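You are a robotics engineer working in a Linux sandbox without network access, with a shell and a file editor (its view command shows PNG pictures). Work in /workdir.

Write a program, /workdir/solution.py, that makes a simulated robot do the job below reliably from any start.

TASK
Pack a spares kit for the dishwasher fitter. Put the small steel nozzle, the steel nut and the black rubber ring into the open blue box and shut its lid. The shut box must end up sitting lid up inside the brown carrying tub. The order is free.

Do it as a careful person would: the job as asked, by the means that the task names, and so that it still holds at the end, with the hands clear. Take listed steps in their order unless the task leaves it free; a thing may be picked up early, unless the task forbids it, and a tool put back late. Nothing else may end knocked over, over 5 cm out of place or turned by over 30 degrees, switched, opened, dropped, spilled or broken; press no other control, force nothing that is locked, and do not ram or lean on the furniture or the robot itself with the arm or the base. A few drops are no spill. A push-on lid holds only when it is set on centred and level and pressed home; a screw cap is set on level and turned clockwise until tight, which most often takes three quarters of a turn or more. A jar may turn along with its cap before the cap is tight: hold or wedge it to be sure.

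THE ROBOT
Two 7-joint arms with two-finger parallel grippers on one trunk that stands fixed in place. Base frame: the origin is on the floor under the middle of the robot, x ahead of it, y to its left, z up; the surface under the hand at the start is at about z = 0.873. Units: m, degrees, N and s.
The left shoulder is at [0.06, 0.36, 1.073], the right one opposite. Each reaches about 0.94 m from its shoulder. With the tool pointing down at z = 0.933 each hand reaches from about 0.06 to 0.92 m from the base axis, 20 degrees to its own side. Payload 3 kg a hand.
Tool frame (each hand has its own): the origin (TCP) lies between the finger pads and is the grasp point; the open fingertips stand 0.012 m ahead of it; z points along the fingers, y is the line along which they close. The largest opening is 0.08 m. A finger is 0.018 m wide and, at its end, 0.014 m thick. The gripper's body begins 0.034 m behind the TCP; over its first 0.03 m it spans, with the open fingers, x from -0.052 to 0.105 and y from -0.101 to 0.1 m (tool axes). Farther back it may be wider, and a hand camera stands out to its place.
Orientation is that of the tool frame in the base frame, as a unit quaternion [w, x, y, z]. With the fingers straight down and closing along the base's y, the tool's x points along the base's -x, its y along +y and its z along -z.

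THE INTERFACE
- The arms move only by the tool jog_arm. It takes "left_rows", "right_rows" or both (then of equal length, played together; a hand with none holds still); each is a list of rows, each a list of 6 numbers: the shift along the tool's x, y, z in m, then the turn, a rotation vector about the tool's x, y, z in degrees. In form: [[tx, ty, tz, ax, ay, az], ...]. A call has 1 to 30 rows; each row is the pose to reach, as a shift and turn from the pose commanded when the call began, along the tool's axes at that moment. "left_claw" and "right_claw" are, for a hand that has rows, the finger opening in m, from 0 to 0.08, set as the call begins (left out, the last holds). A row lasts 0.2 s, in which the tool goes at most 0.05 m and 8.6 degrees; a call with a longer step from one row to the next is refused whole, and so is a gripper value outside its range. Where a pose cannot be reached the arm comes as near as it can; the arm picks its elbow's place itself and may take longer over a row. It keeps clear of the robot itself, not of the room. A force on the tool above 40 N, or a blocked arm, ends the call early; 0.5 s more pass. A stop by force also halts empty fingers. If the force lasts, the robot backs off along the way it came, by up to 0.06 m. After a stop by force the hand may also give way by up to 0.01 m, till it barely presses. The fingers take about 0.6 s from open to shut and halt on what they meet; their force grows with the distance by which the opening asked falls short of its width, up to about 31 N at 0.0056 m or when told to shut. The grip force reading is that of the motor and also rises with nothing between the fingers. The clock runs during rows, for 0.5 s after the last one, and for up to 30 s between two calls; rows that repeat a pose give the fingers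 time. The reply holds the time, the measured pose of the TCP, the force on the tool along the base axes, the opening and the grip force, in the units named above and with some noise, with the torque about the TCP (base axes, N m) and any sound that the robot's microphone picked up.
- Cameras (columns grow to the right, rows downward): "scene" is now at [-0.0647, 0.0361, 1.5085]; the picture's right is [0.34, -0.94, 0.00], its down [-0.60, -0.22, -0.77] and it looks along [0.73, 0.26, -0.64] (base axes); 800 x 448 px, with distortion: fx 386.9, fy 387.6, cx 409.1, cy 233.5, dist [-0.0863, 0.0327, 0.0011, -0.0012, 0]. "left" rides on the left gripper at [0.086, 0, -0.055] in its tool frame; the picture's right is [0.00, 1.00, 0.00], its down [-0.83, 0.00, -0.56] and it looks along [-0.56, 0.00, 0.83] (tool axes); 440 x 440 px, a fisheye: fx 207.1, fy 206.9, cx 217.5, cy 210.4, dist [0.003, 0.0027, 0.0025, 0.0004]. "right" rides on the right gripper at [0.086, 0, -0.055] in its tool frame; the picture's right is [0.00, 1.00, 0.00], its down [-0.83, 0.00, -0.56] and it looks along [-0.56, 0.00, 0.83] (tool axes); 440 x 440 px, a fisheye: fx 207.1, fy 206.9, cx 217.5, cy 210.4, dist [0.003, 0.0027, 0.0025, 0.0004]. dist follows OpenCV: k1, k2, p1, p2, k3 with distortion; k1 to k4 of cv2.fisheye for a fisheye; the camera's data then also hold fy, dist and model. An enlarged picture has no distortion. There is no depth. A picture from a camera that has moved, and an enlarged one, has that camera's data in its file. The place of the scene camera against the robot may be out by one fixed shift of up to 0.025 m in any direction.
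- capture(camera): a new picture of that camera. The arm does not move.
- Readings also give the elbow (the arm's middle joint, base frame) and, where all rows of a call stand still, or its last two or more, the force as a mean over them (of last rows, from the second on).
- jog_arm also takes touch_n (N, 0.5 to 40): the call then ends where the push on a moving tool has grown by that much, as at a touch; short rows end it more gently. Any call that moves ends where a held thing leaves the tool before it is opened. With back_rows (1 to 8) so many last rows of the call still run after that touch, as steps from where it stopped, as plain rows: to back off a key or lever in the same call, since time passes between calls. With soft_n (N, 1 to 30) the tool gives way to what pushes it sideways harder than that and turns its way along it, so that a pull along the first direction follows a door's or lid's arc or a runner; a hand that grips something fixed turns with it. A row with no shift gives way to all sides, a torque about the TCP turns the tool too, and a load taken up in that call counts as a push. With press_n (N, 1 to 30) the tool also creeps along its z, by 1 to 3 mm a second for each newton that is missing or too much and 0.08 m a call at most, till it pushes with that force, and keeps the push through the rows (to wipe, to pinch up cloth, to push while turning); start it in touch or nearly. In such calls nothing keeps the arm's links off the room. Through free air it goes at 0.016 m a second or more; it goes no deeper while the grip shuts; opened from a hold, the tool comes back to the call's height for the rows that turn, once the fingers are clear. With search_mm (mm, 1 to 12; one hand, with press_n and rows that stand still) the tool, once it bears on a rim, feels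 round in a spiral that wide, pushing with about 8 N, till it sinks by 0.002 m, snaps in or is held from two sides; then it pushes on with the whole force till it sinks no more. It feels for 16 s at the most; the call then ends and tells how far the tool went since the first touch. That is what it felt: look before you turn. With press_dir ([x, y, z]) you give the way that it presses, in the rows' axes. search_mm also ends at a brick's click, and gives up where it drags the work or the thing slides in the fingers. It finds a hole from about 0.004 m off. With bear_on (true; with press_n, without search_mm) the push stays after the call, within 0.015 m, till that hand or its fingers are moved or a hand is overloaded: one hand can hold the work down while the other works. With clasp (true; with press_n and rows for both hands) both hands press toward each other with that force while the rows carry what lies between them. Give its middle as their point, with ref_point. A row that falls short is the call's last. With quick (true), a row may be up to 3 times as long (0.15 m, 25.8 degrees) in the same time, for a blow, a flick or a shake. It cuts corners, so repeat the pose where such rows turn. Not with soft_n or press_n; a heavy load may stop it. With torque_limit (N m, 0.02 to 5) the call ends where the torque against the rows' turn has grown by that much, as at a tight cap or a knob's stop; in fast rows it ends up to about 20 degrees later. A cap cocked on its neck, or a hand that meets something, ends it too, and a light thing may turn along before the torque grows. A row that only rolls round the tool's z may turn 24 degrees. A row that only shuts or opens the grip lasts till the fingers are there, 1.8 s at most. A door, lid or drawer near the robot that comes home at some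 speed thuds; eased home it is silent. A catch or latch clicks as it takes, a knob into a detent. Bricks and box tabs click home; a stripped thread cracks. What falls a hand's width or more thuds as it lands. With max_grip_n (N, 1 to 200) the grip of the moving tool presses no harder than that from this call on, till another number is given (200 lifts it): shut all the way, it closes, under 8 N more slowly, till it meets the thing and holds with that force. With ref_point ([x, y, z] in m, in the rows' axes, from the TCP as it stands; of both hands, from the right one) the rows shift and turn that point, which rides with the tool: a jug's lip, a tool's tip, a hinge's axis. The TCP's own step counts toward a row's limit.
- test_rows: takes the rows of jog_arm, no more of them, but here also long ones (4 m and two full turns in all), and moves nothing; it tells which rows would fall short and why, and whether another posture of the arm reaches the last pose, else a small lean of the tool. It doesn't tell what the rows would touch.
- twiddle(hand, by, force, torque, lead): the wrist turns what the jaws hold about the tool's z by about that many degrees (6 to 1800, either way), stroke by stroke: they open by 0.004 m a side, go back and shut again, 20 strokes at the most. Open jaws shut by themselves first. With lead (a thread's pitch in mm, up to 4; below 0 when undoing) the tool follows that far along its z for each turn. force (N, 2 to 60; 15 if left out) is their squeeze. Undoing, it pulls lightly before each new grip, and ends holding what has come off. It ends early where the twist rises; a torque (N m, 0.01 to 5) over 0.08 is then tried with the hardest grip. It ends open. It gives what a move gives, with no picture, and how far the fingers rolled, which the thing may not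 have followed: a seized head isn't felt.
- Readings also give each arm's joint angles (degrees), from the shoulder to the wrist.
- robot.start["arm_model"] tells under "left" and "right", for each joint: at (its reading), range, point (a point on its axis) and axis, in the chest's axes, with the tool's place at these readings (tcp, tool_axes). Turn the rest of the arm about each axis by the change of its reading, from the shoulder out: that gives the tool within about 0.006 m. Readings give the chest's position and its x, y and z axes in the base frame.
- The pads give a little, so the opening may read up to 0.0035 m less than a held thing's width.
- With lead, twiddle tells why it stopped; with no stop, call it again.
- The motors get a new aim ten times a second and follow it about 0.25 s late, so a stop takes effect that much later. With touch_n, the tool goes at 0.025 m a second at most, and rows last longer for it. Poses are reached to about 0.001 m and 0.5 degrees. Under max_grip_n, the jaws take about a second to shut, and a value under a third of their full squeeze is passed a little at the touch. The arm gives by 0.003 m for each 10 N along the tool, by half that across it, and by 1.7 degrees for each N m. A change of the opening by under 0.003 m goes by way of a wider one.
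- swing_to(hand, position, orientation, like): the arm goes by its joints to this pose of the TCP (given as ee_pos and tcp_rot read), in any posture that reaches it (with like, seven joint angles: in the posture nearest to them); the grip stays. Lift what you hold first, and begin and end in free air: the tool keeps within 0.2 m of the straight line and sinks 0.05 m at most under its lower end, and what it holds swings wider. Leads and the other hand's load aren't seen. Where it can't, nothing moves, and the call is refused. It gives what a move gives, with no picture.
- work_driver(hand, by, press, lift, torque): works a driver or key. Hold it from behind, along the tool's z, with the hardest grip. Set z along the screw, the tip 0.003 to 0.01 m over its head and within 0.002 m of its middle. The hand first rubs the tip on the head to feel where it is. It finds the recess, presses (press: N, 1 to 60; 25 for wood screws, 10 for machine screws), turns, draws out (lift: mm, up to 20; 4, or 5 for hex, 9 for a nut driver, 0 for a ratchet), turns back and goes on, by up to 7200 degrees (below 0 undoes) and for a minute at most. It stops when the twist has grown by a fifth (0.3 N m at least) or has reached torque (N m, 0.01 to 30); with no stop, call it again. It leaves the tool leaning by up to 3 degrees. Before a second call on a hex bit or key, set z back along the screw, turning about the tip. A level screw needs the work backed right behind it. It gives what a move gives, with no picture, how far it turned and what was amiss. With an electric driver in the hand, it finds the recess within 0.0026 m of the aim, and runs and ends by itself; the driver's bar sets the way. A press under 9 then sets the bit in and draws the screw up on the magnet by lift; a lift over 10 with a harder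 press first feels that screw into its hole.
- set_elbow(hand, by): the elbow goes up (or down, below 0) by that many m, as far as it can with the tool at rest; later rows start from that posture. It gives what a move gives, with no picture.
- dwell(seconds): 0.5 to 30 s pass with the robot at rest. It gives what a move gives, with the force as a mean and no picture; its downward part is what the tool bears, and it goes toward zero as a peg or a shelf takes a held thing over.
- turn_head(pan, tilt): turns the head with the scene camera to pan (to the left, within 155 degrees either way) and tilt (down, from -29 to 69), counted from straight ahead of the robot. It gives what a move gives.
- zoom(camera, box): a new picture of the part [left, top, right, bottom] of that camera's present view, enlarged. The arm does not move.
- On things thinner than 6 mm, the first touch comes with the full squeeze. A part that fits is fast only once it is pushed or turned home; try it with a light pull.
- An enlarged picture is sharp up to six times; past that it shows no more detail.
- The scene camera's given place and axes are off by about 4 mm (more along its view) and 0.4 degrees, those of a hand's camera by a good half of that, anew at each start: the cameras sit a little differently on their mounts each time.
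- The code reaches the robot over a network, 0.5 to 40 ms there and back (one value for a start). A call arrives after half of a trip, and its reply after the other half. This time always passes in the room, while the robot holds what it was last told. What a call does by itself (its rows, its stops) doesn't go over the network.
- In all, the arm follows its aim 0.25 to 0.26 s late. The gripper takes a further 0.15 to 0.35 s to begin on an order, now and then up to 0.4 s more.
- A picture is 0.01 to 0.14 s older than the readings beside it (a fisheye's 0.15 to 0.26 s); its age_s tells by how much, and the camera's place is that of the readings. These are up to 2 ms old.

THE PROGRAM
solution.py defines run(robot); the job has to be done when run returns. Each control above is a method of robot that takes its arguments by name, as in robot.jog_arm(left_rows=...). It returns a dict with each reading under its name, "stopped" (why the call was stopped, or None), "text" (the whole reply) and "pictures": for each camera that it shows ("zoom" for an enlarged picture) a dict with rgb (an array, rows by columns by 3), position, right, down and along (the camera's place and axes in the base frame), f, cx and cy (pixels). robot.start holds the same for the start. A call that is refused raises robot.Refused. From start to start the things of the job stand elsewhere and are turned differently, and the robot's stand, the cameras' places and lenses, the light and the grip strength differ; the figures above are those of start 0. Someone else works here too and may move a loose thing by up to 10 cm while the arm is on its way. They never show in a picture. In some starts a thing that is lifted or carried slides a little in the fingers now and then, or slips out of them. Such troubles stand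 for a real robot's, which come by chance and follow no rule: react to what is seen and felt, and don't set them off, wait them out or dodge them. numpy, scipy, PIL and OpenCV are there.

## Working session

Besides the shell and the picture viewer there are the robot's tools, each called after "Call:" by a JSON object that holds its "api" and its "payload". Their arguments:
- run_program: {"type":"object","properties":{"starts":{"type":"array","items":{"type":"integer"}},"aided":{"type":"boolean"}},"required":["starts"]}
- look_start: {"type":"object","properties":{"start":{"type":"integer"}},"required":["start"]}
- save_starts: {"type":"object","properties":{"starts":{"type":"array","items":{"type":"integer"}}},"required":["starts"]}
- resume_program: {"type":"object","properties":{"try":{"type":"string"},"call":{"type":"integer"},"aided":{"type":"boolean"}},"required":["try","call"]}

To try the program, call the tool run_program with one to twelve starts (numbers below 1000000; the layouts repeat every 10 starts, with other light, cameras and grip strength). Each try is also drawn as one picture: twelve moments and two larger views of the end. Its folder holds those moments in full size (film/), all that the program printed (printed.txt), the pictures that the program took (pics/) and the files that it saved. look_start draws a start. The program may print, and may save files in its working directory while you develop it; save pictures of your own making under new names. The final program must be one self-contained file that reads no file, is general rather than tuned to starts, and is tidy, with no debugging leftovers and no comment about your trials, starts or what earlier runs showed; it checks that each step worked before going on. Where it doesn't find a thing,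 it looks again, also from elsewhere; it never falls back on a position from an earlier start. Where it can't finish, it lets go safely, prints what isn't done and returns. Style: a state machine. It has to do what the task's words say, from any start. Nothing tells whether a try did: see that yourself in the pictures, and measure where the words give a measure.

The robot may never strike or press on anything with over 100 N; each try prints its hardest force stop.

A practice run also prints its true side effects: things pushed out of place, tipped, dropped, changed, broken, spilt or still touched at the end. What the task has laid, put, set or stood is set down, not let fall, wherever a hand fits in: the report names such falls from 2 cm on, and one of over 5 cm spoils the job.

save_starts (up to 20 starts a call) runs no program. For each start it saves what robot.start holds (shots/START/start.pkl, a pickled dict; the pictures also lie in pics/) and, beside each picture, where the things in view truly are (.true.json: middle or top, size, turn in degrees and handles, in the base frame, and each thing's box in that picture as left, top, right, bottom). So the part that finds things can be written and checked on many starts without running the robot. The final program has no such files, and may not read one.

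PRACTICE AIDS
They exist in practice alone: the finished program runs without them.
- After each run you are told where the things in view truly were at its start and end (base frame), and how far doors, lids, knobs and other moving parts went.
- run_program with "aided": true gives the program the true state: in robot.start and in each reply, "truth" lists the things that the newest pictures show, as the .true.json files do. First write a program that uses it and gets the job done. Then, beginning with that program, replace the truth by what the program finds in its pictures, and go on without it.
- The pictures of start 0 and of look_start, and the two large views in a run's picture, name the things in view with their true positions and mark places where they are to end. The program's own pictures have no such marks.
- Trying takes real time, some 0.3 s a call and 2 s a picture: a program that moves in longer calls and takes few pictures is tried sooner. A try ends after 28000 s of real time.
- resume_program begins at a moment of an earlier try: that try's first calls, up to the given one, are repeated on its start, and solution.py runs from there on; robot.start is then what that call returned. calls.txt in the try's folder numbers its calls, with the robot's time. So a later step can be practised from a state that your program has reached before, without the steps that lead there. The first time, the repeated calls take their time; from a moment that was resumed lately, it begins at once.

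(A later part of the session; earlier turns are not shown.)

```bash
cd /workdir/dev; cat p1_model.py; ls ../runs | tail -20; cat summ.py
```

```text
"""Pack a nozzle, a nut and a rubber ring into the blue box, stand it in the brown tub and shut it.

The shut box is wider than the jaws open, so the box travels open, held by one wall, and its lid
is shut in the tub. The file holds, in this order: a model of the things and the arms, a planner on
that model, the finding of things in the hand cameras' pictures, the arms' moves, and the state
machine that does the job.

A pose of a hand is [x, y, z, yaw, roll, pitch] (m, degrees); all angles zero is fingers down,
closing along the base's y. A stance of the box or the tub is [x, y, z of its foot, yaw], with the
long side along its own x and the box's hinge toward its own +y.
"""
from contextlib import suppress
from dataclasses import dataclass, field, replace
from itertools import islice, product

import cv2
import numpy as np
from scipy import ndimage, optimize
from scipy.spatial.transform import Rotation

# ---------------------------------------------------------------------------------------------
# The things and the arms
# ---------------------------------------------------------------------------------------------

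COUNTER_Z = 0.873
LIP_HEIGHT, LIP_WIDTH, LIP_TO_RAIL = 0.014, 0.036, 0.463  # the raised edges, front and back
HOUSING_Y = 0.66  # the dishwasher's housing stands beyond this, at the counter's left end
TUB_RIM, TUB_HEIGHT, TUB_FLOOR = (0.25, 0.17, 0.04), 0.13, 0.005  # rim: half sides, corner radius
TUB_FLANGE, TUB_TAPER = 0.018, 0.17
TUB_FLOOR_INSET = TUB_FLANGE + TUB_TAPER * TUB_HEIGHT
BOX_RIM, BOX_HEIGHT, BOX_FLOOR = (0.105, 0.069, 0.025), 0.043, 0.004
BOX_WALL, BOX_TAPER = 0.003, 0.14
HINGE_Y, HINGE_Z = 0.071, 0.044
LID_LENGTH, LID_DEPTH, LID_OPEN = 0.14, 0.023, 105.0
LID_ANGLES = (LID_OPEN, 85.0, 75.0, 65.0, 0.0)  # the hinge's friction holds a near upright lid
RIB, RIB_LENGTH = np.array([0, -0.0725, 0.05]), 0.07  # along the front of the shut lid
SHUT_HEIGHT = 0.075  # of the latched box, where the fingers meet its lid
PARTS = ("ring", "nut", "nozzle")
SIZES = {"ring": (0.026, 0.009), "nut": (0.015, 0.017), "nozzle": (0.012, 0.024),
         "foot": (0.022, 0.043)}  # radius and height; the levelling foot is not in the kit
FALLEN_SIZE = (0.017, 0.028)  # of the nut or the nozzle, however it lies

SIDE, OTHER = {"left": 1, "right": -1}, {"left": "right", "right": "left"}
SHOULDER = {"left": np.array([0.06, 0.36, 1.073]), "right": np.array([0.06, -0.36, 1.073])}
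UPPER_ARM, FOREARM, FOREARM_KINK = 0.3266, 0.3928, np.radians(12.1)
WRIST_OFFSET, TOOL_LENGTH, FINGERTIP = 0.088, 0.207, 0.012
WRIST_REACH = (0.235, 0.711)  # nearer a joint's limit the arm swings its elbow out of the model
LAST_JOINT_RANGE = (-178.0, 88.0)
UP = np.array([0.0, 0.0, 1.0])
FINGERS_DOWN = np.diag([-1.0, 1.0, -1.0])
CAMERA_PLACE, CAMERA_AXIS = np.array([0.086, 0, -0.055]), np.array([-0.56, 0, 0.83])  # tool frame

# Spheres [x, y, z, radius] in the tool frame. The radii include a safety margin.
FINGER_SPHERES = np.array([[-0.003, 0.007, 0.005, 0.011], [0.003, 0.007, 0.005, 0.011],
                           [0, 0.008, -0.005, 0.012], [0, 0.016, -0.017, 0.013],
                           [0, 0.018, -0.028, 0.013]])
HAND_SPHERES = np.array(
    [[0, y, -0.058, 0.028] for y in np.linspace(-0.08, 0.08, 9)]
    + [[x, y, -0.046, 0.016] for x in (-0.01, 0.01) for y in (-0.091, 0.091)]
    + [[0, y, -0.087, 0.037] for y in np.linspace(-0.074, 0.074, 6)]
    + [[-0.038, y, z, 0.025] for y in (-0.015, 0.015) for z in (-0.068, -0.095)]
    + [[0.094, 0, -0.067, 0.03], [0.06, 0, -0.09, 0.02], [0, 0, -0.13, 0.056], [0, 0, -0.2, 0.06],
       [0, -0.068, -0.128, 0.04], [0, 0.068, -0.12, 0.036]])


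def unit(v):
    return v / (np.linalg.norm(v, axis=-1, keepdims=True) + 1e-12)


def dot(a, b):
    return np.sum(a * b, axis=-1, keepdims=True)


def wrap(degrees):
    return (degrees + 180.0) % 360.0 - 180.0


def tool_axes(poses):
    """The tool's x, y and z axes as the columns of a matrix, for one pose or many."""
    return Rotation.from_euler("ZXY", poses[..., 3:], degrees=True).as_matrix() @ FINGERS_DOWN


def backed_off(poses, distance):
    """The poses drawn back along the fingers."""
    moved = np.array(poses, float)
    moved[..., :3] -= distance * tool_axes(moved)[..., 2]
    return moved


def raised(poses, height):
    return poses + np.array([0, 0, height, 0, 0, 0])


def bearing(hand, points):
    """The direction from the shoulder to the points, seen from above."""
    offset = points[..., :3] - SHOULDER[hand]
    return np.degrees(np.arctan2(offset[..., 1], offset[..., 0]))


def to_world(stance, points):
    cos, sin = np.cos(np.radians(stance[..., 3])), np.sin(np.radians(stance[..., 3]))
    x, y, z = np.moveaxis(np.asarray(points, float), -1, 0)
    return np.stack([stance[..., 0] + cos * x - sin * y, stance[..., 1] + sin * x + cos * y,
                     stance[..., 2] + z], axis=-1)


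def to_local(stance, points):
    cos, sin = np.cos(np.radians(stance[..., 3])), np.sin(np.radians(stance[..., 3]))
    x, y, z = np.moveaxis(points - stance[..., :3], -1, 0)
    return np.stack([cos * x + sin * y, cos * y - sin * x, z], axis=-1)


def pose_at(stance, local_pose):
    """A hand's pose in the base frame, from its pose against the box."""
    angles = local_pose[..., 3:] + stance[..., 3:] * [1, 0, 0]
    return np.concatenate([to_world(stance, local_pose[..., :3]), angles], axis=-1)


def pose_against(stance, pose):
    """A hand's pose against the box, from its pose in the base frame."""
    angles = pose[..., 3:] - stance[..., 3:] * [1, 0, 0]
    return np.concatenate([to_local(stance, pose[..., :3]), angles], axis=-1)


def stance_under(poses, local_pose):
    """The stance of the box that hands in these poses hold with the given grip."""
    yaw = poses[..., 3:4] - local_pose[..., 3:4]
    offset = to_world(np.concatenate([0 * poses[..., :3], yaw], axis=-1), local_pose[..., :3])
    return np.concatenate([poses[..., :3] - offset, yaw], axis=-1)


def outline(rim, inset, z, spacing):
    """Evenly spaced points round a rounded rectangle, at the height z."""
    half_x, half_y, radius = rim
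    angle = np.radians([90 * corner + a for corner in range(4) for a in range(0, 91, 15)])
    centre = np.repeat([[1, 1], [-1, 1], [-1, -1], [1, -1]], 7, axis=0) * [half_x - radius,
                                                                           half_y - radius]
    path = centre + (radius - inset) * np.column_stack([np.cos(angle), np.sin(angle)])
    path = np.vstack([path, path[0]])
    run = np.r_[0, np.cumsum(np.linalg.norm(np.diff(path, axis=0), axis=1))]
    at = np.linspace(0, run[-1], int(run[-1] / spacing), endpoint=False)
    return np.column_stack([np.interp(at, run, path[:, 0]), np.interp(at, run, path[:, 1]),
                            np.full(len(at), z)])


def swung(points, angle):
    """Points of the shut lid, in the box's frame, swung open about the hinge."""
    cos, sin = np.cos(np.radians(angle)), np.sin(np.radians(angle))
    x, y, z = np.moveaxis(np.asarray(points, float) - [0, HINGE_Y, HINGE_Z], -1, 0)
    return np.stack([x, HINGE_Y + cos * y + sin * z, HINGE_Z - sin * y + cos * z], axis=-1)


def box_points(lid, spacing):
    """Points along the foot, the rim and the lid's two edges, in the box's frame."""
    body = [outline(BOX_RIM, BOX_TAPER * BOX_HEIGHT, 0, spacing),
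            outline(BOX_RIM, 0, BOX_HEIGHT, spacing)]
    cover = [outline(BOX_RIM, 0, HINGE_Z, spacing),
             outline(BOX_RIM, 0.004, HINGE_Z + LID_DEPTH, spacing)]
    return np.vstack(body), swung(np.vstack(cover), lid)


def rim_distance(rim, points):
    """How far the points lie outside a rounded rectangle, seen from above."""
    half_x, half_y, radius = rim
    return corner_distance(np.abs(points[..., 0]) - half_x + radius,
                           np.abs(points[..., 1]) - half_y + radius) - radius


def corner_distance(a, b):
    """Signed distance from the region where both a and b are below zero."""
    return np.hypot(np.maximum(a, 0), np.maximum(b, 0)) + np.minimum(np.maximum(a, b), 0)


def box_distance(points, lid):
    """Distance from the box's walls and lid, for points in the box's frame."""
    above = points[..., 2] - BOX_HEIGHT
    out = rim_distance(BOX_RIM, points) - BOX_TAPER * np.minimum(above, 0)
    walls = corner_distance(np.maximum(out, -BOX_WALL - out), above)
    shut = swung(points, -lid)
    off_plane = np.abs(shut[..., 2] - HINGE_Z - LID_DEPTH / 2) - LID_DEPTH / 2
    return np.minimum(walls, corner_distance(rim_distance(BOX_RIM, shut) - 0.003, off_plane))


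def inside_tub(tub, points):
    """Whether the points lie over the tub's floor."""
    return rim_distance(TUB_RIM, to_local(tub, points[..., :3])) < -TUB_FLOOR_INSET


def tub_distance(points):
    """Distance from the tub's walls, for points in the tub's frame."""
    above = points[..., 2] - TUB_HEIGHT
    out = rim_distance(TUB_RIM, points)
    return corner_distance(np.maximum(out, TUB_TAPER * np.minimum(above, 0) - TUB_FLANGE - out),
                           above)


@dataclass(eq=False)
class Thing:
    """A small thing: its kind, the middle of its underside and its size."""
    kind: str
    place: np.ndarray
    radius: float
    height: float
    upright: bool = True

    def distance(self, points):
        offset = points - self.place
        return corner_distance(np.hypot(offset[..., 0], offset[..., 1]) - self.radius,
                               offset[..., 2] - self.height)


@dataclass
class Scene:
    """What is known of the counter. The places of packed things are in the box's frame."""
    lip_x: float
    tub: np.ndarray
    box: np.ndarray
    lid: float = LID_OPEN
    loose: list = field(default_factory=list)
    packed: list = field(default_factory=list)
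    slack: float = 0.0  # how much of the safety margins a plan may use up
    failures: tuple = ()  # the poses that a hand had aimed for when something went wrong

    @property
    def parts(self):
        """The parts that are still to be packed."""
        return [thing for thing in self.loose if thing.kind in PARTS]

    def lacks(self, kinds):
        """Those of the kinds whose place isn't known."""
        return set(kinds) - {thing.kind for thing in self.loose + self.packed}

    def eased(self, by):
        """The scene with so much more slack."""
        return replace(self, slack=self.slack + by)

    def without(self, kind):
        return replace(self, loose=[thing for thing in self.loose if thing.kind != kind],
                       packed=[thing for thing in self.packed if thing.kind != kind])

    def with_loose(self, thing):
        rest = self.without(thing.kind)
        return replace(rest, loose=rest.loose + [thing])

    def with_packed(self, thing):
        rest = self.without(thing.kind)
        place = to_local(self.box, thing.place) * [1, 1, 0] + BOX_FLOOR * UP
        return replace(rest, packed=rest.packed + [replace(thing, place=place)])

    def with_box_reversed(self):
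        """The scene with the box turned half round; shut, it looks the same either way."""
        return replace(self, box=np.r_[self.box[:3], wrap(self.box[3] + 180)])

    def in_tub(self, points):
        return inside_tub(self.tub, points)

    def in_box(self, points):
        return rim_distance(BOX_RIM, to_local(self.box, points[..., :3])) < -BOX_WALL

    def level(self, point):
        """The height of the surface under a point."""
        if self.in_box(point):
            return self.box[2] + BOX_FLOOR
        return COUNTER_Z + TUB_FLOOR * self.in_tub(point)

    def distance(self, points):
        """Distance from the tub, the counter's raised edges, the housing and the loose things."""
        off_counter = np.minimum(points[..., 0] - self.lip_x,
                                 self.lip_x + LIP_TO_RAIL - points[..., 0])
        edges = corner_distance(off_counter, points[..., 2] - COUNTER_Z - LIP_HEIGHT)
        return np.min([tub_distance(to_local(self.tub, points)), edges, HOUSING_Y - points[..., 1],
                       *(thing.distance(points) for thing in self.loose)], axis=0)

    def in_sight(self, eye, points, margin):
        """Whether the lines from the eye to the points pass the box and the tub by the margin."""
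        rays = (eye - points) / (eye - points)[:, 2:]
        line = points + np.arange(0.01, 0.2, 1.4 * margin)[:, None, None] * rays
        gaps = np.minimum(tub_distance(to_local(self.tub, line)),
                          box_distance(to_local(self.box, line), self.lid))
        return gaps.min(axis=0) > margin


def arm_posture(hand, poses):
    """The elbow-up posture for each pose: whether it is easy to reach, the wrist, the forearm's
    direction and the axis of the wrist's bend."""
    axes = tool_axes(poses)
    along = axes[:, :, 2]
    head = poses[:, :3] - TOOL_LENGTH * along
    forearm = unit(head - SHOULDER[hand])
    for _ in range(4):
        outward = unit(forearm - dot(forearm, along) * along)
        wrist = head - WRIST_OFFSET * outward
        reach = np.linalg.norm(wrist - SHOULDER[hand], axis=1, keepdims=True)
        line = (wrist - SHOULDER[hand]) / reach
        cosine = (FOREARM ** 2 + reach ** 2 - UPPER_ARM ** 2) / (2 * FOREARM * reach)
        dip = np.arccos(np.clip(cosine, -1, 1)) + FOREARM_KINK
        forearm = line * np.cos(dip) - unit(UP - dot(UP, line) * line) * np.sin(dip)
    twist = np.degrees(np.arctan2(-dot(outward, axes[:, :, 1]), -dot(outward, axes[:, :, 0])))[:, 0]
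    turned = poses[:, 3] - bearing(hand, poses)
    last_joint = SIDE[hand] * (turned + wrap(twist - turned))
    easy = ((WRIST_REACH[0] < reach[:, 0]) & (reach[:, 0] < WRIST_REACH[1])
            & (LAST_JOINT_RANGE[0] < last_joint) & (last_joint < LAST_JOINT_RANGE[1])
            & (dot(forearm, along)[:, 0] < np.cos(np.radians(18))) & (dot(outward, line)[:, 0] > 0))
    return easy, wrist, forearm, SIDE[hand] * np.cross(along, outward)


def arm_spheres(hand, poses, opening):
    """Spheres that cover the fingers (first), the hand and the wrist: centres and radii."""
    finger = FINGER_SPHERES + [0, opening / 2, 0, 0]
    rigid = np.vstack([finger, finger * [1, -1, 1, 1], HAND_SPHERES])
    centres = poses[:, None, :3] + rigid[:, :3] @ tool_axes(poses).transpose(0, 2, 1)
    _, wrist, forearm, inward = arm_posture(hand, poses)
    links = [wrist, wrist + 0.04 * inward, wrist + 0.08 * inward,
             wrist + 0.08 * inward - 0.08 * forearm, wrist + 0.05 * inward - 0.16 * forearm,
             wrist - 0.22 * forearm]
    return (np.concatenate([centres, np.stack(links, axis=1)], axis=1),
            np.r_[rigid[:, 3], 0.063, 0.063, 0.063, 0.055, 0.065, 0.075])


048_start68
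048_start69
048_start72
048_start77
048_start78
048_start79
048_start83
048_start85
049_start86
049_start87
049_start88
049_start89
049_start90
049_start91
049_start92
049_start93
049_start94
049_start95
049_start96
049_start97
import sys,re,glob,numpy as np
for d in sorted(sum((glob.glob(f'/workdir/runs/{a}*') for a in sys.argv[1:]),[])):
    out=[]; L=open(d+'/trace.txt').read().split('\n'); st=''
    for l in L:
        if l.startswith('STATE'): st=l[6:]
        if l.startswith('move'):
            w=l.split(); nums=[np.array(x.split(),float) for x in re.findall(r'\[([^\]]*)\]',l)]; lv=nums[1]
            out.append(f'| {w[1][0]}.{w[2]}'+(f'^{nums[0][5]:.0f}' if nums[0][5] else ''))
        if l.startswith('shift'):
            n=np.array(re.findall(r'\[([^\]]*)\]',l)[0].split(),float); s=np.hypot(*n[:2])*1000
            if s>5: out.append(f's{s:.0f}')
        if st=='put_down' and 'as much as' in l:
            z=float(re.findall(r'\[([^\]]*)\]',l)[0].split()[2]); e=(z-lv[2])*1000
            if abs(e)>2.5: out.append(f'z{e:+.0f}')
        if l.startswith('PRINT') and 'kit is packed' not in l: out.append('!'+l[6:].replace('stopped in row','row').replace('; the commanded pose is now the measured one','')[:60])
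        if l.startswith('STATE lift_lid'): out.append('| OPEN')
    print(d.split('/')[-1],' '.join(out))
```

```bash
cd /workdir/dev; cat p2_plan.py
```

```text
# ---------------------------------------------------------------------------------------------
# Planning
# ---------------------------------------------------------------------------------------------

STANDOFF = 0.06  # a hand stops this far from its goal, looks, and goes on by touch
FREE_Z = COUNTER_Z + 0.225  # above this height the fingers pass over everything
TRAVEL_HEIGHTS = COUNTER_Z + np.array([0.08, 0.11, 0.15, 0.19, 0.225, 0.26])
REST = {hand: np.array([0.29, 0.52 * side, 1.27, 0, 0, 0]) for hand, side in SIDE.items()}
WALL_OPENING, WALL_DEPTH, WALL_ROLL = 0.03, 0.013, 8.5
PLACING_ERROR, SPARE_GAP = 0.003, 0.006
JAW_SLACK, WIDEST_OPENING = 0.018, 0.08
PITCHES, STEEP_PITCHES = (0, 12, -12, 24, -24), (36, -36, 48, -48)


@dataclass
class Load:
    """What goes along with a hand: its opening, and a part or the box if it holds one."""
    opening: float
    part: Thing = None
    box_grip: np.ndarray = None

    @property
    def kind(self):
        return self.part.kind if self.part else "box"


@dataclass
class Transfer:
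    """A planned move of a part or of the box: the poses in which the hand takes and leaves it."""
    hand: str
    take: np.ndarray
    leave: np.ndarray
    load: Load
    cost: float


def clearance(scene, hand, poses, load):
    """The gap between the arm with its load and all else, for each pose; -1 if out of reach."""
    gaps = np.full(len(poses), -1.0)
    easy = arm_posture(hand, poses)[0] if len(poses) else np.zeros(0, bool)
    if not easy.any():
        return gaps
    poses = poses[easy]
    centres, radii = arm_spheres(hand, poses, load.opening)
    fingers = 2 * len(FINGER_SPHERES)
    gap = np.min(centres[:, fingers:, 2] - radii[fingers:], axis=1) - COUNTER_Z - TUB_FLOOR
    if load.part:
        centres = np.concatenate([centres, poses[:, None, :3]], axis=1)
        radii = np.r_[radii, load.part.radius + 0.003]
    box = scene.box if load.box_grip is None else stance_under(poses, load.box_grip)[:, None]
    local = to_local(box, centres)
    x, y, z = np.moveaxis(centres - REST[OTHER[hand]][:3], -1, 0)
    other_hand = corner_distance(np.hypot(x, y) - 0.12, -0.02 - z)
    nearest = np.min([scene.distance(centres), box_distance(local, scene.lid), other_hand,
                      *(thing.distance(local) for thing in scene.packed)], axis=0)
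    gap = np.minimum(gap, np.min(nearest - radii, axis=1))
    if load.box_grip is not None:
        gap = np.minimum(gap, box_clearance(scene, box[:, 0]))
    gaps[easy] = gap + scene.slack
    return gaps


def box_clearance(scene, stances):
    """The gap between the box in each of these stances and all else."""
    hull = np.vstack(box_points(scene.lid, 0.02))
    gap = np.min(scene.distance(to_world(stances[:, None], hull)), axis=1)
    for thing in scene.loose:
        local = to_local(stances, thing.place + thing.height * UP)
        gap = np.minimum(gap, corner_distance(rim_distance(BOX_RIM, local) - thing.radius,
                                              -local[:, 2]))
    return gap - 0.01


def approach_clearance(scene, hand, poses, load):
    """The least gap on the straight way from the standoff to each pose."""
    gaps = clearance(scene, hand, poses, load)
    for distance in (STANDOFF, STANDOFF / 2):
        free = gaps > 0
        if free.any():
            gaps[free] = np.minimum(gaps[free], clearance(scene, hand,
                                                          backed_off(poses[free], distance), load))
    return gaps


def in_steps(way, shift, turn):
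    """The way cut into steps no longer than the shift and the turn, without its first pose."""
    steps = []
    for a, b in zip(way, way[1:]):
        size = max(np.linalg.norm(b[:3] - a[:3]) / shift, np.linalg.norm(b[3:] - a[3:]) / turn)
        steps.extend(np.linspace(a, b, int(np.ceil(size)) + 1)[1:])
    return np.array(steps or [way[-1]])


def is_free(scene, hand, way, load, least=0.0):
    return clearance(scene, hand, in_steps(way, 0.012, 5.0), load).min() > least


def climb(scene, hand, pose, height, load, least):
    """A pose at the height that the hand gets to on a free straight line, or None."""
    if pose[2] >= height:
        return pose
    homeward = unit((SHOULDER[hand] - pose[:3]) * [1, 1, 0])
    for direction in (UP, -tool_axes(pose)[:, 2], UP + 0.5 * homeward, UP + 1.2 * homeward):
        top = pose + np.r_[direction * (height - pose[2]) / direction[2], 0, 0, 0]
        if is_free(scene, hand, [pose, top], load, least):
            return top
    return None


def level_directions(count):
    """So many changes of a pose, each a level shift of unit length, evenly spread all round."""
    angles = np.linspace(0, 2 * np.pi, count, endpoint=False)
    return np.pad(np.column_stack([np.cos(angles), np.sin(angles)]), ((0, 0), (0, 4)))


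def way_out(scene, hand, pose, load):
    """The nearest free pose on a level line along which it gets no tighter; the pose itself if
    it is free or there is none."""
    lines = pose + np.arange(0, 0.08, 0.007)[:, None, None] * level_directions(12)
    gaps = clearance(scene, hand, lines.reshape(-1, 6), load).reshape(lines.shape[:2])
    free = (gaps > 0.004) & (np.minimum.accumulate(gaps) > gaps[0] - 0.002)
    return lines[free][0] if free.any() else pose


def route(scene, hand, start, goal, load, spare=SPARE_GAP):
    """A free way up, across and down from the start to the goal, or None. A load goes as low
    as it can, so that it hasn't far to fall; an empty hand goes over everything."""
    if min(start[2], goal[2]) >= FREE_Z:
        return [start, goal]
    ends = clearance(scene, hand, np.array([start, goal]), load)
    if ends[1] <= 0:
        return None
    out = way_out(scene, hand, start, load) if ends[0] <= 0 else start
    at_outset = clearance(scene, hand, out[None], load)[0]
    least = min(spare, 0.8 * ends[1], max(at_outset - 0.002, -0.006))
    loaded = load.part is not None or load.box_grip is not None
    heights = TRAVEL_HEIGHTS if loaded else sorted(TRAVEL_HEIGHTS, key=lambda z: abs(z - FREE_Z))
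    across = np.r_[np.cross(UP, unit((goal - start)[:3] * [1, 1, 0])), 0, 0, 0]
    for height in heights:
        first = climb(scene, hand, out, height, load, least)
        last = climb(scene, hand, goal, height, load, least)
        if first is None or last is None:
            continue
        for detour in (0, 0.07, -0.07, 0.14, -0.14):
            way = [first, (first + last) / 2 + detour * across, last]
            if is_free(scene, hand, way, load, least):
                return [start, out, *way, goal]
    return None


def route_with_leeway(scene, *journey):
    """A route that may use a little more of the margins than the plan did, as neither the hand
    nor the things are ever just where they were planned to be."""
    way = route(scene, *journey)
    for spare in (SPARE_GAP, 0.0):
        way = way or route(scene.eased(PLACING_ERROR), *journey, spare)
    return way


def can_come_to(scene, hand, pose, load):
    return route(scene, hand, REST[hand], backed_off(pose, STANDOFF), load) is not None


def with_whole_turns(poses):
    """The poses, also with a whole turn more and less of yaw: the wrist may allow only one."""
    poses = poses.copy()
    poses[:, 3] = wrap(poses[:, 3])
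    return np.concatenate([poses + [0, 0, 0, turn, 0, 0] for turn in (0, 360, -360)])


def awkwardness(scene, hand, poses, gaps):
    """A cost for small gaps, a leaning hand, a twisted wrist, a stretched arm and for being like
    a pose that has failed."""
    twist = SIDE[hand] * (poses[:, 3] - bearing(hand, poses)) + 30
    reach = np.linalg.norm(arm_posture(hand, poses)[1] - SHOULDER[hand], axis=1)
    aims, alike = backed_off(poses, STANDOFF), np.repeat([0.03, 30], 3)
    repeats = sum(np.linalg.norm((aims - failed) / alike, axis=1) < 1 for failed in scene.failures)
    return (200 * np.maximum(0.01 - gaps, 0) + np.abs(poses[:, 5]) / 25 + (twist / 180) ** 2
            + 20 * np.maximum(reach - 0.68, 0) + repeats)


def best_of(scene, hand, poses, load, count, extra=0.0):
    """The cheapest of the poses that can be approached, as pairs of cost and pose."""
    gaps = approach_clearance(scene, hand, poses, load)
    free = gaps > 0
    if not free.any():
        return []
    costs = awkwardness(scene, hand, poses[free], gaps[free]) + np.resize(extra, len(gaps))[free]
    return [(costs[i], poses[free][i]) for i in np.argsort(costs)[:count]]


def part_opening(part):
    return 2 * part.radius + JAW_SLACK


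def pinch_height(pitch):
    """How high the TCP stands when the fingertips are just clear of a surface."""
    pitch = np.radians(np.abs(pitch))
    return FINGERTIP * np.cos(pitch) + 0.009 * np.sin(pitch) + 0.0015


def part_grips(scene, hand, part):
    """For each lean of the hand, the best poses in which to pinch a loose part, a little off its
    middle if it lies against something. Steep leans are a last resort."""
    grips = []
    for pitch in PITCHES + (STEEP_PITCHES if scene.slack > 0 else ()):
        spots = np.array([[x, 0, pinch_height(pitch), 0, 0, pitch] for x in (0, 0.005, -0.005)])
        poses = np.vstack([pose_at(np.r_[part.place, yaw], spots) for yaw in range(-240, 241, 15)])
        grips += best_of(scene.without(part.kind), hand, poses, Load(part_opening(part)), 8,
                         600 * np.abs(spots[:, 0]))
    return grips


def part_drops(scene, hand, part):
    """For each lean of the hand, the best poses in which to set a part down in the box. The ends
    are filled first, which leaves room for the fingers with the last part."""
    spots = np.array([[x, y, BOX_FLOOR, yaw + flip, 0, 0] for x in np.linspace(-0.06, 0.06, 13)
                      for y in (-0.034, -0.022, -0.01, 0.004, 0.018)
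                      for yaw in (-50, -25, 0, 25, 50) for flip in (90, 270)])
    costs = 25 * (0.06 - np.abs(spots[:, 0])) + 20 * np.abs(spots[:, 1] + 0.01)
    rest, load = scene.without(part.kind), Load(2 * part.radius, part)
    drops = []
    for pitch in PITCHES:
        poses = pose_at(scene.box, spots + [0, 0, pinch_height(pitch), 0, 0, pitch])
        drops += best_of(rest, hand, with_whole_turns(poses), load, 10, costs)
    return drops


def plan_packing(scene, part):
    """The best way for either hand to put the part into the box where it stands, or None.
    Where it can, the hand leans the same at both ends, so that the part stays level."""
    options = []
    load = Load(2 * part.radius, part)
    for hand in SIDE:
        grips = part_grips(scene, hand, part)
        drops = part_drops(scene, hand, part) if grips else []
        for (a, take), (b, leave) in product(grips, drops):
            turn, _, lean = np.abs(take - leave)[3:]
            if lean <= 36:
                options.append(Transfer(hand, take, leave, load, a + b + turn / 200 + 0.15 * lean))
    return first_workable(scene.without(part.kind), scene, sorted(options, key=lambda t: t.cost))


def plan_all_packing(scene):
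    """The first of a row of moves that pack all parts into the box where it stands, or None.
    The widest part goes first where it can, while the box has most room."""
    for part in sorted(scene.parts, key=lambda part: -part.radius):
        move = plan_packing(scene, part)
        if move is None:
            return None
        after = scene.with_packed(replace(part, place=move.leave[:3]))
        if not after.parts or plan_all_packing(after):
            return move
    return None


def plan_any_packing(scene):
    return next(filter(None, (plan_packing(scene, part) for part in scene.parts)), None)


def first_workable(scene, scene_before, options):
    """The first transfer whose ways there, across and away are all free."""
    blocked = set()
    untried = (m for m in options if not {m.take.tobytes(), m.leave.tobytes()} & blocked)
    for move in islice(untried, 12):
        empty = Load(move.load.opening)
        grip = move.load.box_grip
        after = scene if grip is None else replace(scene, box=stance_under(move.leave, grip))
        if not can_come_to(scene_before, move.hand, move.take, empty):
            blocked.add(move.take.tobytes())
        elif not can_come_to(after, move.hand, move.leave, empty):
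            blocked.add(move.leave.tobytes())
        elif route(scene, move.hand, backed_off(move.take, STANDOFF),
                   backed_off(move.leave, STANDOFF), move.load):
            return move
    return None


def wall_grips():
    """Grips on the front and side walls in the box's frame, rolled to lie flat on the sloping
    wall so that the box hangs level, each with a cost for the twist that it puts on the pads."""
    inset = BOX_WALL / 2 + BOX_TAPER * WALL_DEPTH
    spots = [(x, inset - BOX_RIM[1], 0, 14 * abs(x)) for x in np.linspace(-0.069, 0.069, 7)]
    spots += [(side * (BOX_RIM[0] - inset), y, 90 * side, 0.3 + 14 * (0.025 - y))
              for side in (1, -1) for y in (0.025, 0.005, -0.015, -0.034)]
    flips = (0, WALL_ROLL), (180, -WALL_ROLL)
    grips = [([x, y, BOX_HEIGHT - WALL_DEPTH, yaw + flip, roll, pitch], cost)
             for (x, y, yaw, cost), (flip, roll), pitch in product(spots, flips, PITCHES)]
    return np.array([grip for grip, _ in grips]), np.array([cost for _, cost in grips])


def box_grips(scene, hand):
    """The best grips on the box where it stands: cost, pose, and that pose against the box."""
    grips, costs = wall_grips()
    poses = with_whole_turns(pose_at(scene.box, grips))
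    return [(cost, pose, pose_against(scene.box, pose))
            for cost, pose in best_of(scene, hand, poses, Load(WALL_OPENING), 40, costs)]


def box_drops(scene, hand, grip, stances, costs):
    """The best poses in which a hand with this grip sets the box down in one of the stances."""
    poses = with_whole_turns(pose_at(stances, np.tile(grip, (len(stances), 1))))
    return best_of(scene, hand, poses, Load(WALL_OPENING, box_grip=grip), 60, costs)


def tub_stances(scene):
    """Stances for the box on the tub's floor, with a cost for lying off its middle."""
    spots = np.array(list(product(np.arange(-0.12, 0.121, 0.02), (0, -0.02, 0.02, -0.04, 0.04),
                                  (0, 90, 180, 270))))
    places = to_world(scene.tub, np.column_stack([spots[:, :2], np.full(len(spots), TUB_FLOOR)]))
    stances = np.column_stack([places, scene.tub[3] + spots[:, 2]])
    free = box_clearance(scene, stances) > 0
    return stances[free], 4 * np.linalg.norm(spots[free, :2], axis=1)


def counter_stances(scene):
    """Free stances for the box on the counter, cheapest mid-counter with the lid to the back."""
    stances = np.array([[x, y, COUNTER_Z, yaw] for x in scene.lip_x + np.arange(0.1, 0.39, 0.04)
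                        for y in np.arange(-0.44, 0.2, 0.04) for yaw in range(-180, 180, 30)])
    stances = stances[~scene.in_tub(stances)]
    stances = stances[box_clearance(scene, stances) > 0.005]
    return stances, (6 * np.linalg.norm(stances[:, :2] - [0.58, -0.05], axis=1)
                     + np.abs(wrap(stances[:, 3] + 90)) / 120)


def plan_box_move(scene, stances, costs, suits, tries):
    """The best way to carry the box to one of the stances after which the scene suits, or None."""
    options = {}
    for hand in SIDE:
        for a, take, grip in box_grips(scene, hand):
            for b, leave in box_drops(scene, hand, grip, stances, costs):
                x, y, _, yaw = stance_under(leave, grip)
                options.setdefault((round(x, 3), round(y, 3), round(yaw) % 360), []).append(
                    Transfer(hand, take, leave, Load(WALL_OPENING, box_grip=grip),
                             a + b + abs(take[3] - leave[3]) / 200))
    groups = [sorted(group, key=lambda t: t.cost) for group in options.values()]
    unsuited = []
    for group in sorted(groups, key=lambda group: group[0].cost):
        stance = stance_under(group[0].leave, group[0].load.box_grip)
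        if any(np.linalg.norm(stance[:2] - other[:2]) < 0.03 and abs(wrap(stance[3] - other[3])) < 5
               for other in unsuited):
            continue
        move = first_workable(scene, scene, group)
        if move and suits(replace(scene, box=stance)):
            return move
        unsuited.append(stance)
        if len(unsuited) == tries:
            break
    return None


def plan_box_into_tub(scene, tries=10):
    """A way to carry the box into the tub so that the rest of the job can be done there."""
    def suits(after):
        return ((not after.parts or plan_all_packing(after))
                and plan_lid_push(after) and plan_lid_press(after))

    return plan_box_move(scene, *tub_stances(scene), suits, tries)


def plan_next_move(scene):
    """The next transfer of a part or of the box. The box is rather packed on the counter than in
    the tub, where a part that slips may roll out of reach."""
    def shift_until(suits):
        return plan_box_move(scene, *counter_stances(scene), suits, 20)

    def packs_with_ease(after):
        return plan_all_packing(after.eased(-PLACING_ERROR))

    if not scene.parts:
        return plan_box_into_tub(scene) or shift_until(lambda after: plan_box_into_tub(after, 3))
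    return (plan_all_packing(scene) or shift_until(packs_with_ease) or plan_box_into_tub(scene)
            or plan_any_packing(scene) or shift_until(plan_any_packing))


def plan_lid_swing(scene, arcs, extra, load):
    """A hand and the best of these ways round the hinge, which are given in the box's frame, or
    None. The hand touches the lid from the second pose on, so only the first has to clear it."""
    ways = with_whole_turns(pose_at(scene.box, arcs.reshape(-1, 6))).reshape(-1, *arcs.shape[1:])
    shut = replace(scene, lid=0)
    options = []
    for hand in SIDE:
        gaps = approach_clearance(scene, hand, ways[:, 0], load)
        for poses in ways.swapaxes(0, 1)[3::2]:
            free = gaps > 0
            gaps[free] = np.minimum(gaps[free], clearance(shut, hand, poses[free], load))
        costs = awkwardness(scene, hand, ways[:, 0], gaps) + np.resize(extra, len(gaps))
        options += [(costs[i], hand, ways[i]) for i in np.flatnonzero(gaps > 0)]
    for _, hand, way in sorted(options, key=lambda option: option[0])[:8]:
        if can_come_to(scene, hand, way[0], load):
            return hand, way
    return None


def plan_lid_push(scene, shutting=True):
    """A hand and its way for pushing the lid over from behind, or wide open from the front, with
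    shut fingers, or None. The push ends where the lid goes on by its own weight."""
    side, lead, end = (LID_DEPTH + 0.014, 9, 52) if shutting else (-0.014, -9, 97)
    y, z = HINGE_Y - LID_LENGTH + 0.016, HINGE_Z + side
    arcs = np.array([[[*swung([x, y, z], angle), yaw, 0, pitch]
                      for angle in np.linspace(scene.lid + lead, end, 8)]
                     for x, yaw, pitch in product((0, 0.05, -0.05), range(0, 360, 30), PITCHES)])
    return plan_lid_swing(scene, arcs, 5 * np.abs(arcs[:, 0, 0]), Load(0))


def plan_lid_lift(scene, room=0.008):
    """A hand and its way for opening a lid that has fallen shut, or None. The way begins in front
    of the rib; the corners of the fingertips pinch the rib's ends and take it round the hinge."""
    open_lid = to_world(scene.box, box_points(LID_OPEN, 0.02)[1])
    if scene.distance(open_lid).min() + scene.slack < room:
        return None
    path = [RIB - [0, 0.02, 0]] + [swung(RIB, angle) for angle in np.linspace(0, LID_OPEN - 4, 9)]
    arcs = []
    for side, lean in product((1, -1), (0, 12, 24)):
        pose = np.array([0, 0, 0, 90 * side, 0, -lean * side])
        corner = tool_axes(pose) @ [-0.006 * side, 0, 0.01]
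        arcs.append([np.r_[point - corner, pose[3:]] for point in path])
    return plan_lid_swing(scene, np.array(arcs), 0.0, Load(WIDEST_OPENING))


def plan_lid_press(scene, ys=(-0.045, -0.03)):
    """A hand and the pose in which its shut fingers stand just over the shut lid, or None. They
    stand near its catch, unless other places across the lid are given."""
    shut = replace(scene, lid=0)
    spots = np.array([[0, y, SHUT_HEIGHT + pinch_height(pitch), yaw, 0, pitch]
                      for y, yaw, pitch in product(ys, range(0, 360, 30), (0, 12, -12))])
    poses = with_whole_turns(pose_at(scene.box, spots))
    best = [(cost, hand, pose) for hand in SIDE
            for cost, pose in best_of(shut, hand, poses, Load(0), 4)]
    for _, hand, pose in sorted(best, key=lambda option: option[0]):
        if can_come_to(shut, hand, pose, Load(0)):
            return hand, pose
    return None


def plan_box_slide(scene):
    """A hand and its way for sliding the shut box, with the fingers on the middle of its lid, to
    where the lid can be lifted with room to spare; or None."""
    found = plan_lid_press(scene, [0])
    if not found:
        return None
    hand, pose = found
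    load = Load(0, box_grip=pose_against(scene.box, pose))
    for distance, direction in product((0.04, 0.08, 0.12, 0.16, 0.2), level_directions(8)):
        way = np.linspace(pose, pose + distance * direction, 12)
        gaps = clearance(scene, hand, way, load)
        after = replace(scene, box=stance_under(way[-1], load.box_grip)).eased(-PLACING_ERROR)
        if gaps.min() > min(gaps[0] - 0.002, 0) and plan_lid_lift(after, 0.025):
            return hand, way
    return None


def plan_viewpoint(scene, spots, weights, hand_in_use):
    """The hand and the pose from which its camera looks down on most of the spots, and which of
    them it shows; None if no pose shows any."""
    best, most = None, 0.0
    for hand, side in SIDE.items():
        poses = np.array([[x, side * y, z, side * yaw, 0, 0] for x, y, z, yaw in product(
            np.arange(0.44, 0.81, 0.06), np.arange(-0.2, 0.5, 0.095), (1.24, 1.17), (0, -90))])
        for pose in poses[arm_posture(hand, poses)[0]]:
            eye = pose[:3] + tool_axes(pose) @ CAMERA_PLACE
            rays = unit(spots - eye)
            worth = weights * (-rays[:, 2]) ** 3 * (1.0 if hand == hand_in_use else 0.8)
            shown = ((-rays[:, 2] > np.cos(np.radians(35)))
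                     & (rays @ tool_axes(pose) @ CAMERA_AXIS > np.cos(np.radians(48))))
            if worth @ shown > most:
                shown[shown] = scene.in_sight(eye, spots[shown], 0.012)
                if worth @ shown > most:
                    best, most = (hand, pose, shown), worth @ shown
    return best


def plan_tiles(spots, weights, half):
    """Squares that cover the spots, the worthiest first: the middle of each, and the spots in it.
    Stray spots are left for another viewpoint."""
    near = np.abs(spots[:, None] - spots).max(axis=2) < half
    left = np.ones(len(spots), bool)
    tiles = []
    while left.any():
        inside = near[np.argmax(near @ (weights * left))] & left
        if tiles and inside.sum() < 12:
            break
        tiles.append(((spots[inside].min(axis=0) + spots[inside].max(axis=0)) / 2, inside))
        left &= ~inside
    return tiles
```

```bash
cd /workdir/runs; for s in 049_start90 049_start95; do echo == $s; grep -n -B8 -A6 "PRINT grip" $s/trace.txt | cut -c1-260; done; cat ../dev/dbg.py; ls 049_start90
```

```text
== 049_start90
113-   75 capture 
114-   76 zoom [132, 115, 300, 282]
115-near nut 0.694 [0.416 -0.212]
116-shift [0.001 0.002 0.000 0.000 0.000 0.000] [0.008]
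117-STATE grip
118-   77 178.500 r [0.416 -0.213 0.948 -0.000 0.000 0.000] F [-0.5, -0.1, -0.9] w 0.048 0.000  
119-   78 181.600 r [0.416 -0.211 0.890 -0.000 0.000 0.000] F [0.7, -0.4, -0.1] w 0.048 0.000  
120-   79 183.900 r [0.416 -0.212 0.885 0.000 0.000 0.000] F [0.2, -0.1, 0.0] w 0.048 0.000 stopped in row 9 (right hand): the force on the tool passed its limit at 40 N (the readings are from 
121:PRINT grip: stopped in row 9 (right hand): the force on the tool passed its limit at 40 N (the readings are from after the stop); the commanded pose is now the measured one
122-STATE recover
123-   80 187.200 r [0.416 -0.212 0.946 0.000 0.000 0.000] F [-0.6, -0.9, 0.7] w 0.048 0.000  
124-   81 191.900 r [0.290 -0.521 1.271 0.000 0.000 0.000] F [-0.2, 0.0, -0.3] w 0.048 0.100  
125-   82 193.800 r [0.290 -0.521 1.271 -0.000 0.000 0.000] F [-0.8, 0.6, 0.2] w 0.030 0.000  
126-STATE survey
127-   83 196.600 l [0.560 0.361 1.240 0.115 0.000 0.115] F [0.4, -0.3, -0.4] w 0.058 0.100  
== 049_start95
113-   74 capture 
114-   75 zoom [122, 109, 291, 278]
115-near nozzle 0.645 [0.530 -0.305]
116-shift [0.003 0.000 0.000 0.000 0.000 0.000] [0.018]
117-STATE grip
118-   76 163.200 r [0.530 -0.305 0.947 74.9 0.203 -0.300] F [-0.2, 0.0, 1.3] w 0.042 0.100  
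119-   77 166.400 r [0.530 -0.305 0.891 74.9 -0.021 0.161] F [0.4, -0.4, 0.4] w 0.042 0.200  
120-   78 168.700 r [0.530 -0.305 0.885 74.9 -0.021 0.161] F [-0.3, 0.0, 0.3] w 0.042 0.100 stopped in row 10 (right hand): the force on the tool passed its limit at 40 N (the readings are fro 
121:PRINT grip: stopped in row 10 (right hand): the force on the tool passed its limit at 40 N (the readings are from after the stop); the commanded pose is now the measured one
122-STATE recover
123-   79 171.800 r [0.530 -0.304 0.946 74.9 -0.021 0.161] F [-0.1, -0.4, 0.3] w 0.042 0.100  
124-   80 176.900 r [0.290 -0.520 1.271 -0.229 0.115 0.000] F [0.7, 0.5, 0.1] w 0.042 0.000  
125-   81 178.800 r [0.290 -0.520 1.271 -0.229 0.115 0.000] F [-1.0, 0.1, 0.7] w 0.030 0.100  
126-STATE survey
127-   82 181.300 l [0.559 0.357 1.241 -0.000 0.000 0.000] F [-0.6, 0.1, -0.2] w 0.080 0.100  


import pickle, time
_OUT = open("trace.txt", "w")
def _fmt(x):
    if isinstance(x, np.ndarray): return "[" + " ".join(f"{v:.3f}" if abs(v) < 2 else f"{v:.1f}" for v in x.ravel()) + "]"
    if isinstance(x, (float, np.floating)): return f"{x:.3f}"
    return str(x)
def DEBUG(*a):
    _OUT.write(" ".join(_fmt(x) for x in a) + "\n"); _OUT.flush()
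_LOG = []
_call = Arms.call
def _logged(self, control, **k):
    r = _call(self, control, **k)
    _LOG.append((control, k, r))
    if control == "jog_arm":
        h = "left" if "left_rows" in k else "right"
        ex = {a: str(b)[:120] for a, b in r.items() if a not in self.robot.start and "mean" not in a and "allow" not in a and "stop" not in a}
        DEBUG("  ", len(_LOG) - 1, r["t"], h[0], self.pose(h), "F", r[h + "_contact_force"], "w", r[h + "_grip_width"], r[h + "_finger_force"], (r["stopped"] or "")[:100], ex or "")
    else: DEBUG("  ", len(_LOG) - 1, control, k.get("box", ""))
    return r
Arms.call = _logged
_print = print
def print(*a):
    DEBUG("PRINT", *a); _print(len(_LOG) - 1, *a)
_run = run
def run(robot):
    _LOG.append(("start", {}, robot.start)); t = time.process_time()
    try: _run(robot)
    finally:
        pickle.dump(_LOG, open("log.pkl", "wb"))
        _print("cpu", round(time.process_time() - t), "pics", sum(l[0] in ("zoom", "capture") for l in _LOG))
calls.txt
film
film.png
log.pkl
pics
printed.txt
solution.py
trace.txt
```

```bash
cd /workdir/dev; python summ.py 049 044 043 | cut -c1-240
```

```text
043_start62 | r.ring | r.nut | l.nozzle s6 | l.box
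043_start63 | r.ring^-12 s6 !carry: row 19 (right hand): the held thing left the tool | r.ring^-12 | r.nut^-12 z+4 | r.nozzle^12 | r.box
043_start64 | r.box | r.ring | r.nut | r.nozzle^-12
043_start65 | r.ring^12 | r.nut^12 | r.nozzle | r.box^-12 !carry: the thing didn't come up with the hand | r.box^-12 s6
043_start66 | r.ring^-12 | r.nut^12 | r.nozzle^-12 z+4 | r.box
043_start67 | r.ring s6 | r.nut s9 | r.nozzle | l.box^-12
043_start68 | r.ring^12 | r.nut^12 | r.nozzle^-12 | r.box^-12
043_start69 | r.ring | r.nut | r.nozzle^-12 | l.box s7
043_start70 | l.box s9 | l.ring | l.nut^-12 | r.nozzle | l.box
043_start71 | r.ring^-12 | r.nut^12 | r.nozzle^-12 | r.box | l.box
043_start72 | r.ring | r.nut | l.nozzle s8 | l.box
043_start73 | r.ring^-12 | r.nut^-12 z+6 | r.nozzle^12 | r.box s8 !carry: row 10 (right hand): the held thing left the tool | r.box s10
044_start74 | r.box !reach: the box or its lid is not where it should be | r.box | r.ring | r.nut | r.nozzle^-12 | r.box
044_start75 | r.ring^12 !carry: row 6 (right hand): the held thing left the tool | r.ring^12 | r.nut^12 | r.nozzle | r.box^-12
044_start76 | r.ring^-12 | r.nut^12 | r.nozzle^-12 | r.box !grip: row 5 (right hand): the held thing left the tool | r.box s5
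044_start77 | r.ring | r.nut s9 z+3 | r.nozzle z+4 | l.box^-12
044_start78 | r.ring^12 | r.nut^12 | r.nozzle^-12 | r.box^-12
044_start79 | r.ring | r.nut | r.nozzle^-24 z+5 | l.box
044_start80 | l.box | l.ring s7 !carry: no free way was found for the left hand | l.ring^-12 | r.nut | r.nozzle | l.box
044_start81 | r.ring^-12 !carry: row 2 (right hand): the held thing left the tool | r.ring^-12 | r.nut^12 | r.nozzle^-12 | r.box | l.box
044_start82 | r.ring | r.nut s6 | l.nozzle s10 | l.box
044_start83 | r.ring^-12 | r.nut^-12 z+3 | r.nozzle^12 | r.box
044_start84 | r.box s8 | r.nut s10 | r.ring^-12 s9 | r.nozzle^-12 s5
044_start85 | r.ring^12 | r.nut^12 | r.nozzle | r.box^-12
049_start86 | r.ring^-12 | r.nut^12 z+3 | r.nozzle^-12 | r.box
049_start87 | r.ring | r.nut z+5 | r.nozzle | l.box^-12
049_start88 | r.ring^12 | r.nut^12 | r.nozzle^-12 | r.box^-12 s6
049_start89 | r.ring | r.nut | r.nozzle^-24 z+3 | l.box s7 z+4 !inspect: the box or its lid is not where it should be | OPEN
049_start90 | l.box | l.ring | r.nut !grip: row 9 (right hand): the force on the tool passed its l | l.nut | l.nozzle | l.box
049_start91 | r.ring^-12 !grip: row 4 (right hand): the held thing left the tool | r.ring^-12 | r.nut^12 | r.nozzle^-12 | r.box | l.box
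049_start92 | r.ring | r.nut | l.nozzle | l.box
049_start93 | r.ring^-12 | r.nut^-12 | r.nozzle^12 | r.box
049_start94 | r.box z+24 z+24 !put_down: the thing didn't come to stand at the height of it | r.ring | r.nut | r.nozzle^-12 | r.box
049_start95 | r.ring^12 | r.nut^12 | r.nozzle !grip: row 10 (right hand): the force on the tool passed its  | r.nozzle | r.box^-12 s5
049_start96 | r.ring^-12 !carry: row 14 (right hand): the held thing left the tool | r.ring | r.nut^12 | r.nozzle^-12 | r.box
049_start97 | r.ring | r.nut | r.nozzle | l.box^-12
```

```bash
cd /workdir/runs; grep -l "passed its limit" 0[3-4]*/trace.txt; for f in $(grep -l "passed its limit" 0[3-4]*/trace.txt); do echo == $f; grep -B12 "PRINT.*passed its limit" $f | grep -E "move|STATE|passed" | cut -c1-200; done
```

```text
030_start49/trace.txt
032_start49/trace.txt
033_start49/trace.txt
035_start23/trace.txt
049_start90/trace.txt
049_start95/trace.txt
== 030_start49/trace.txt
== 032_start49/trace.txt
== 033_start49/trace.txt
== 035_start23/trace.txt
move right nut [0.449 -0.109 0.888 -15.0 0.000 -12.0] [0.652 -0.157 0.892 134.1 0.000 -12.0] True
STATE grip
   56 116.100 r [0.453 -0.110 0.887 -15.1 0.122 -12.3] F [0.0, -0.5, 0.4] w 0.048 0.200 stopped in row 10 (right hand): the force on the tool passed its limit at 40 N (the readings are fro 
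PRINT grip: stopped in row 10 (right hand): the force on the tool passed its limit at 40 N (the readings are from after the stop); the commanded pose is now the measured one
== 049_start90/trace.txt
STATE grip
   79 183.900 r [0.416 -0.212 0.885 0.000 0.000 0.000] F [0.2, -0.1, 0.0] w 0.048 0.000 stopped in row 9 (right hand): the force on the tool passed its limit at 40 N (the readings are from 
PRINT grip: stopped in row 9 (right hand): the force on the tool passed its limit at 40 N (the readings are from after the stop); the commanded pose is now the measured one
== 049_start95/trace.txt
move right nozzle [0.527 -0.305 0.886 75.0 0.000 0.000] [0.790 -0.203 0.890 167.6 0.000 0.000] True
STATE grip
   78 168.700 r [0.530 -0.305 0.885 74.9 -0.021 0.161] F [-0.3, 0.0, 0.3] w 0.042 0.100 stopped in row 10 (right hand): the force on the tool passed its limit at 40 N (the readings are fro 
PRINT grip: stopped in row 10 (right hand): the force on the tool passed its limit at 40 N (the readings are from after the stop); the commanded pose is now the measured one
```

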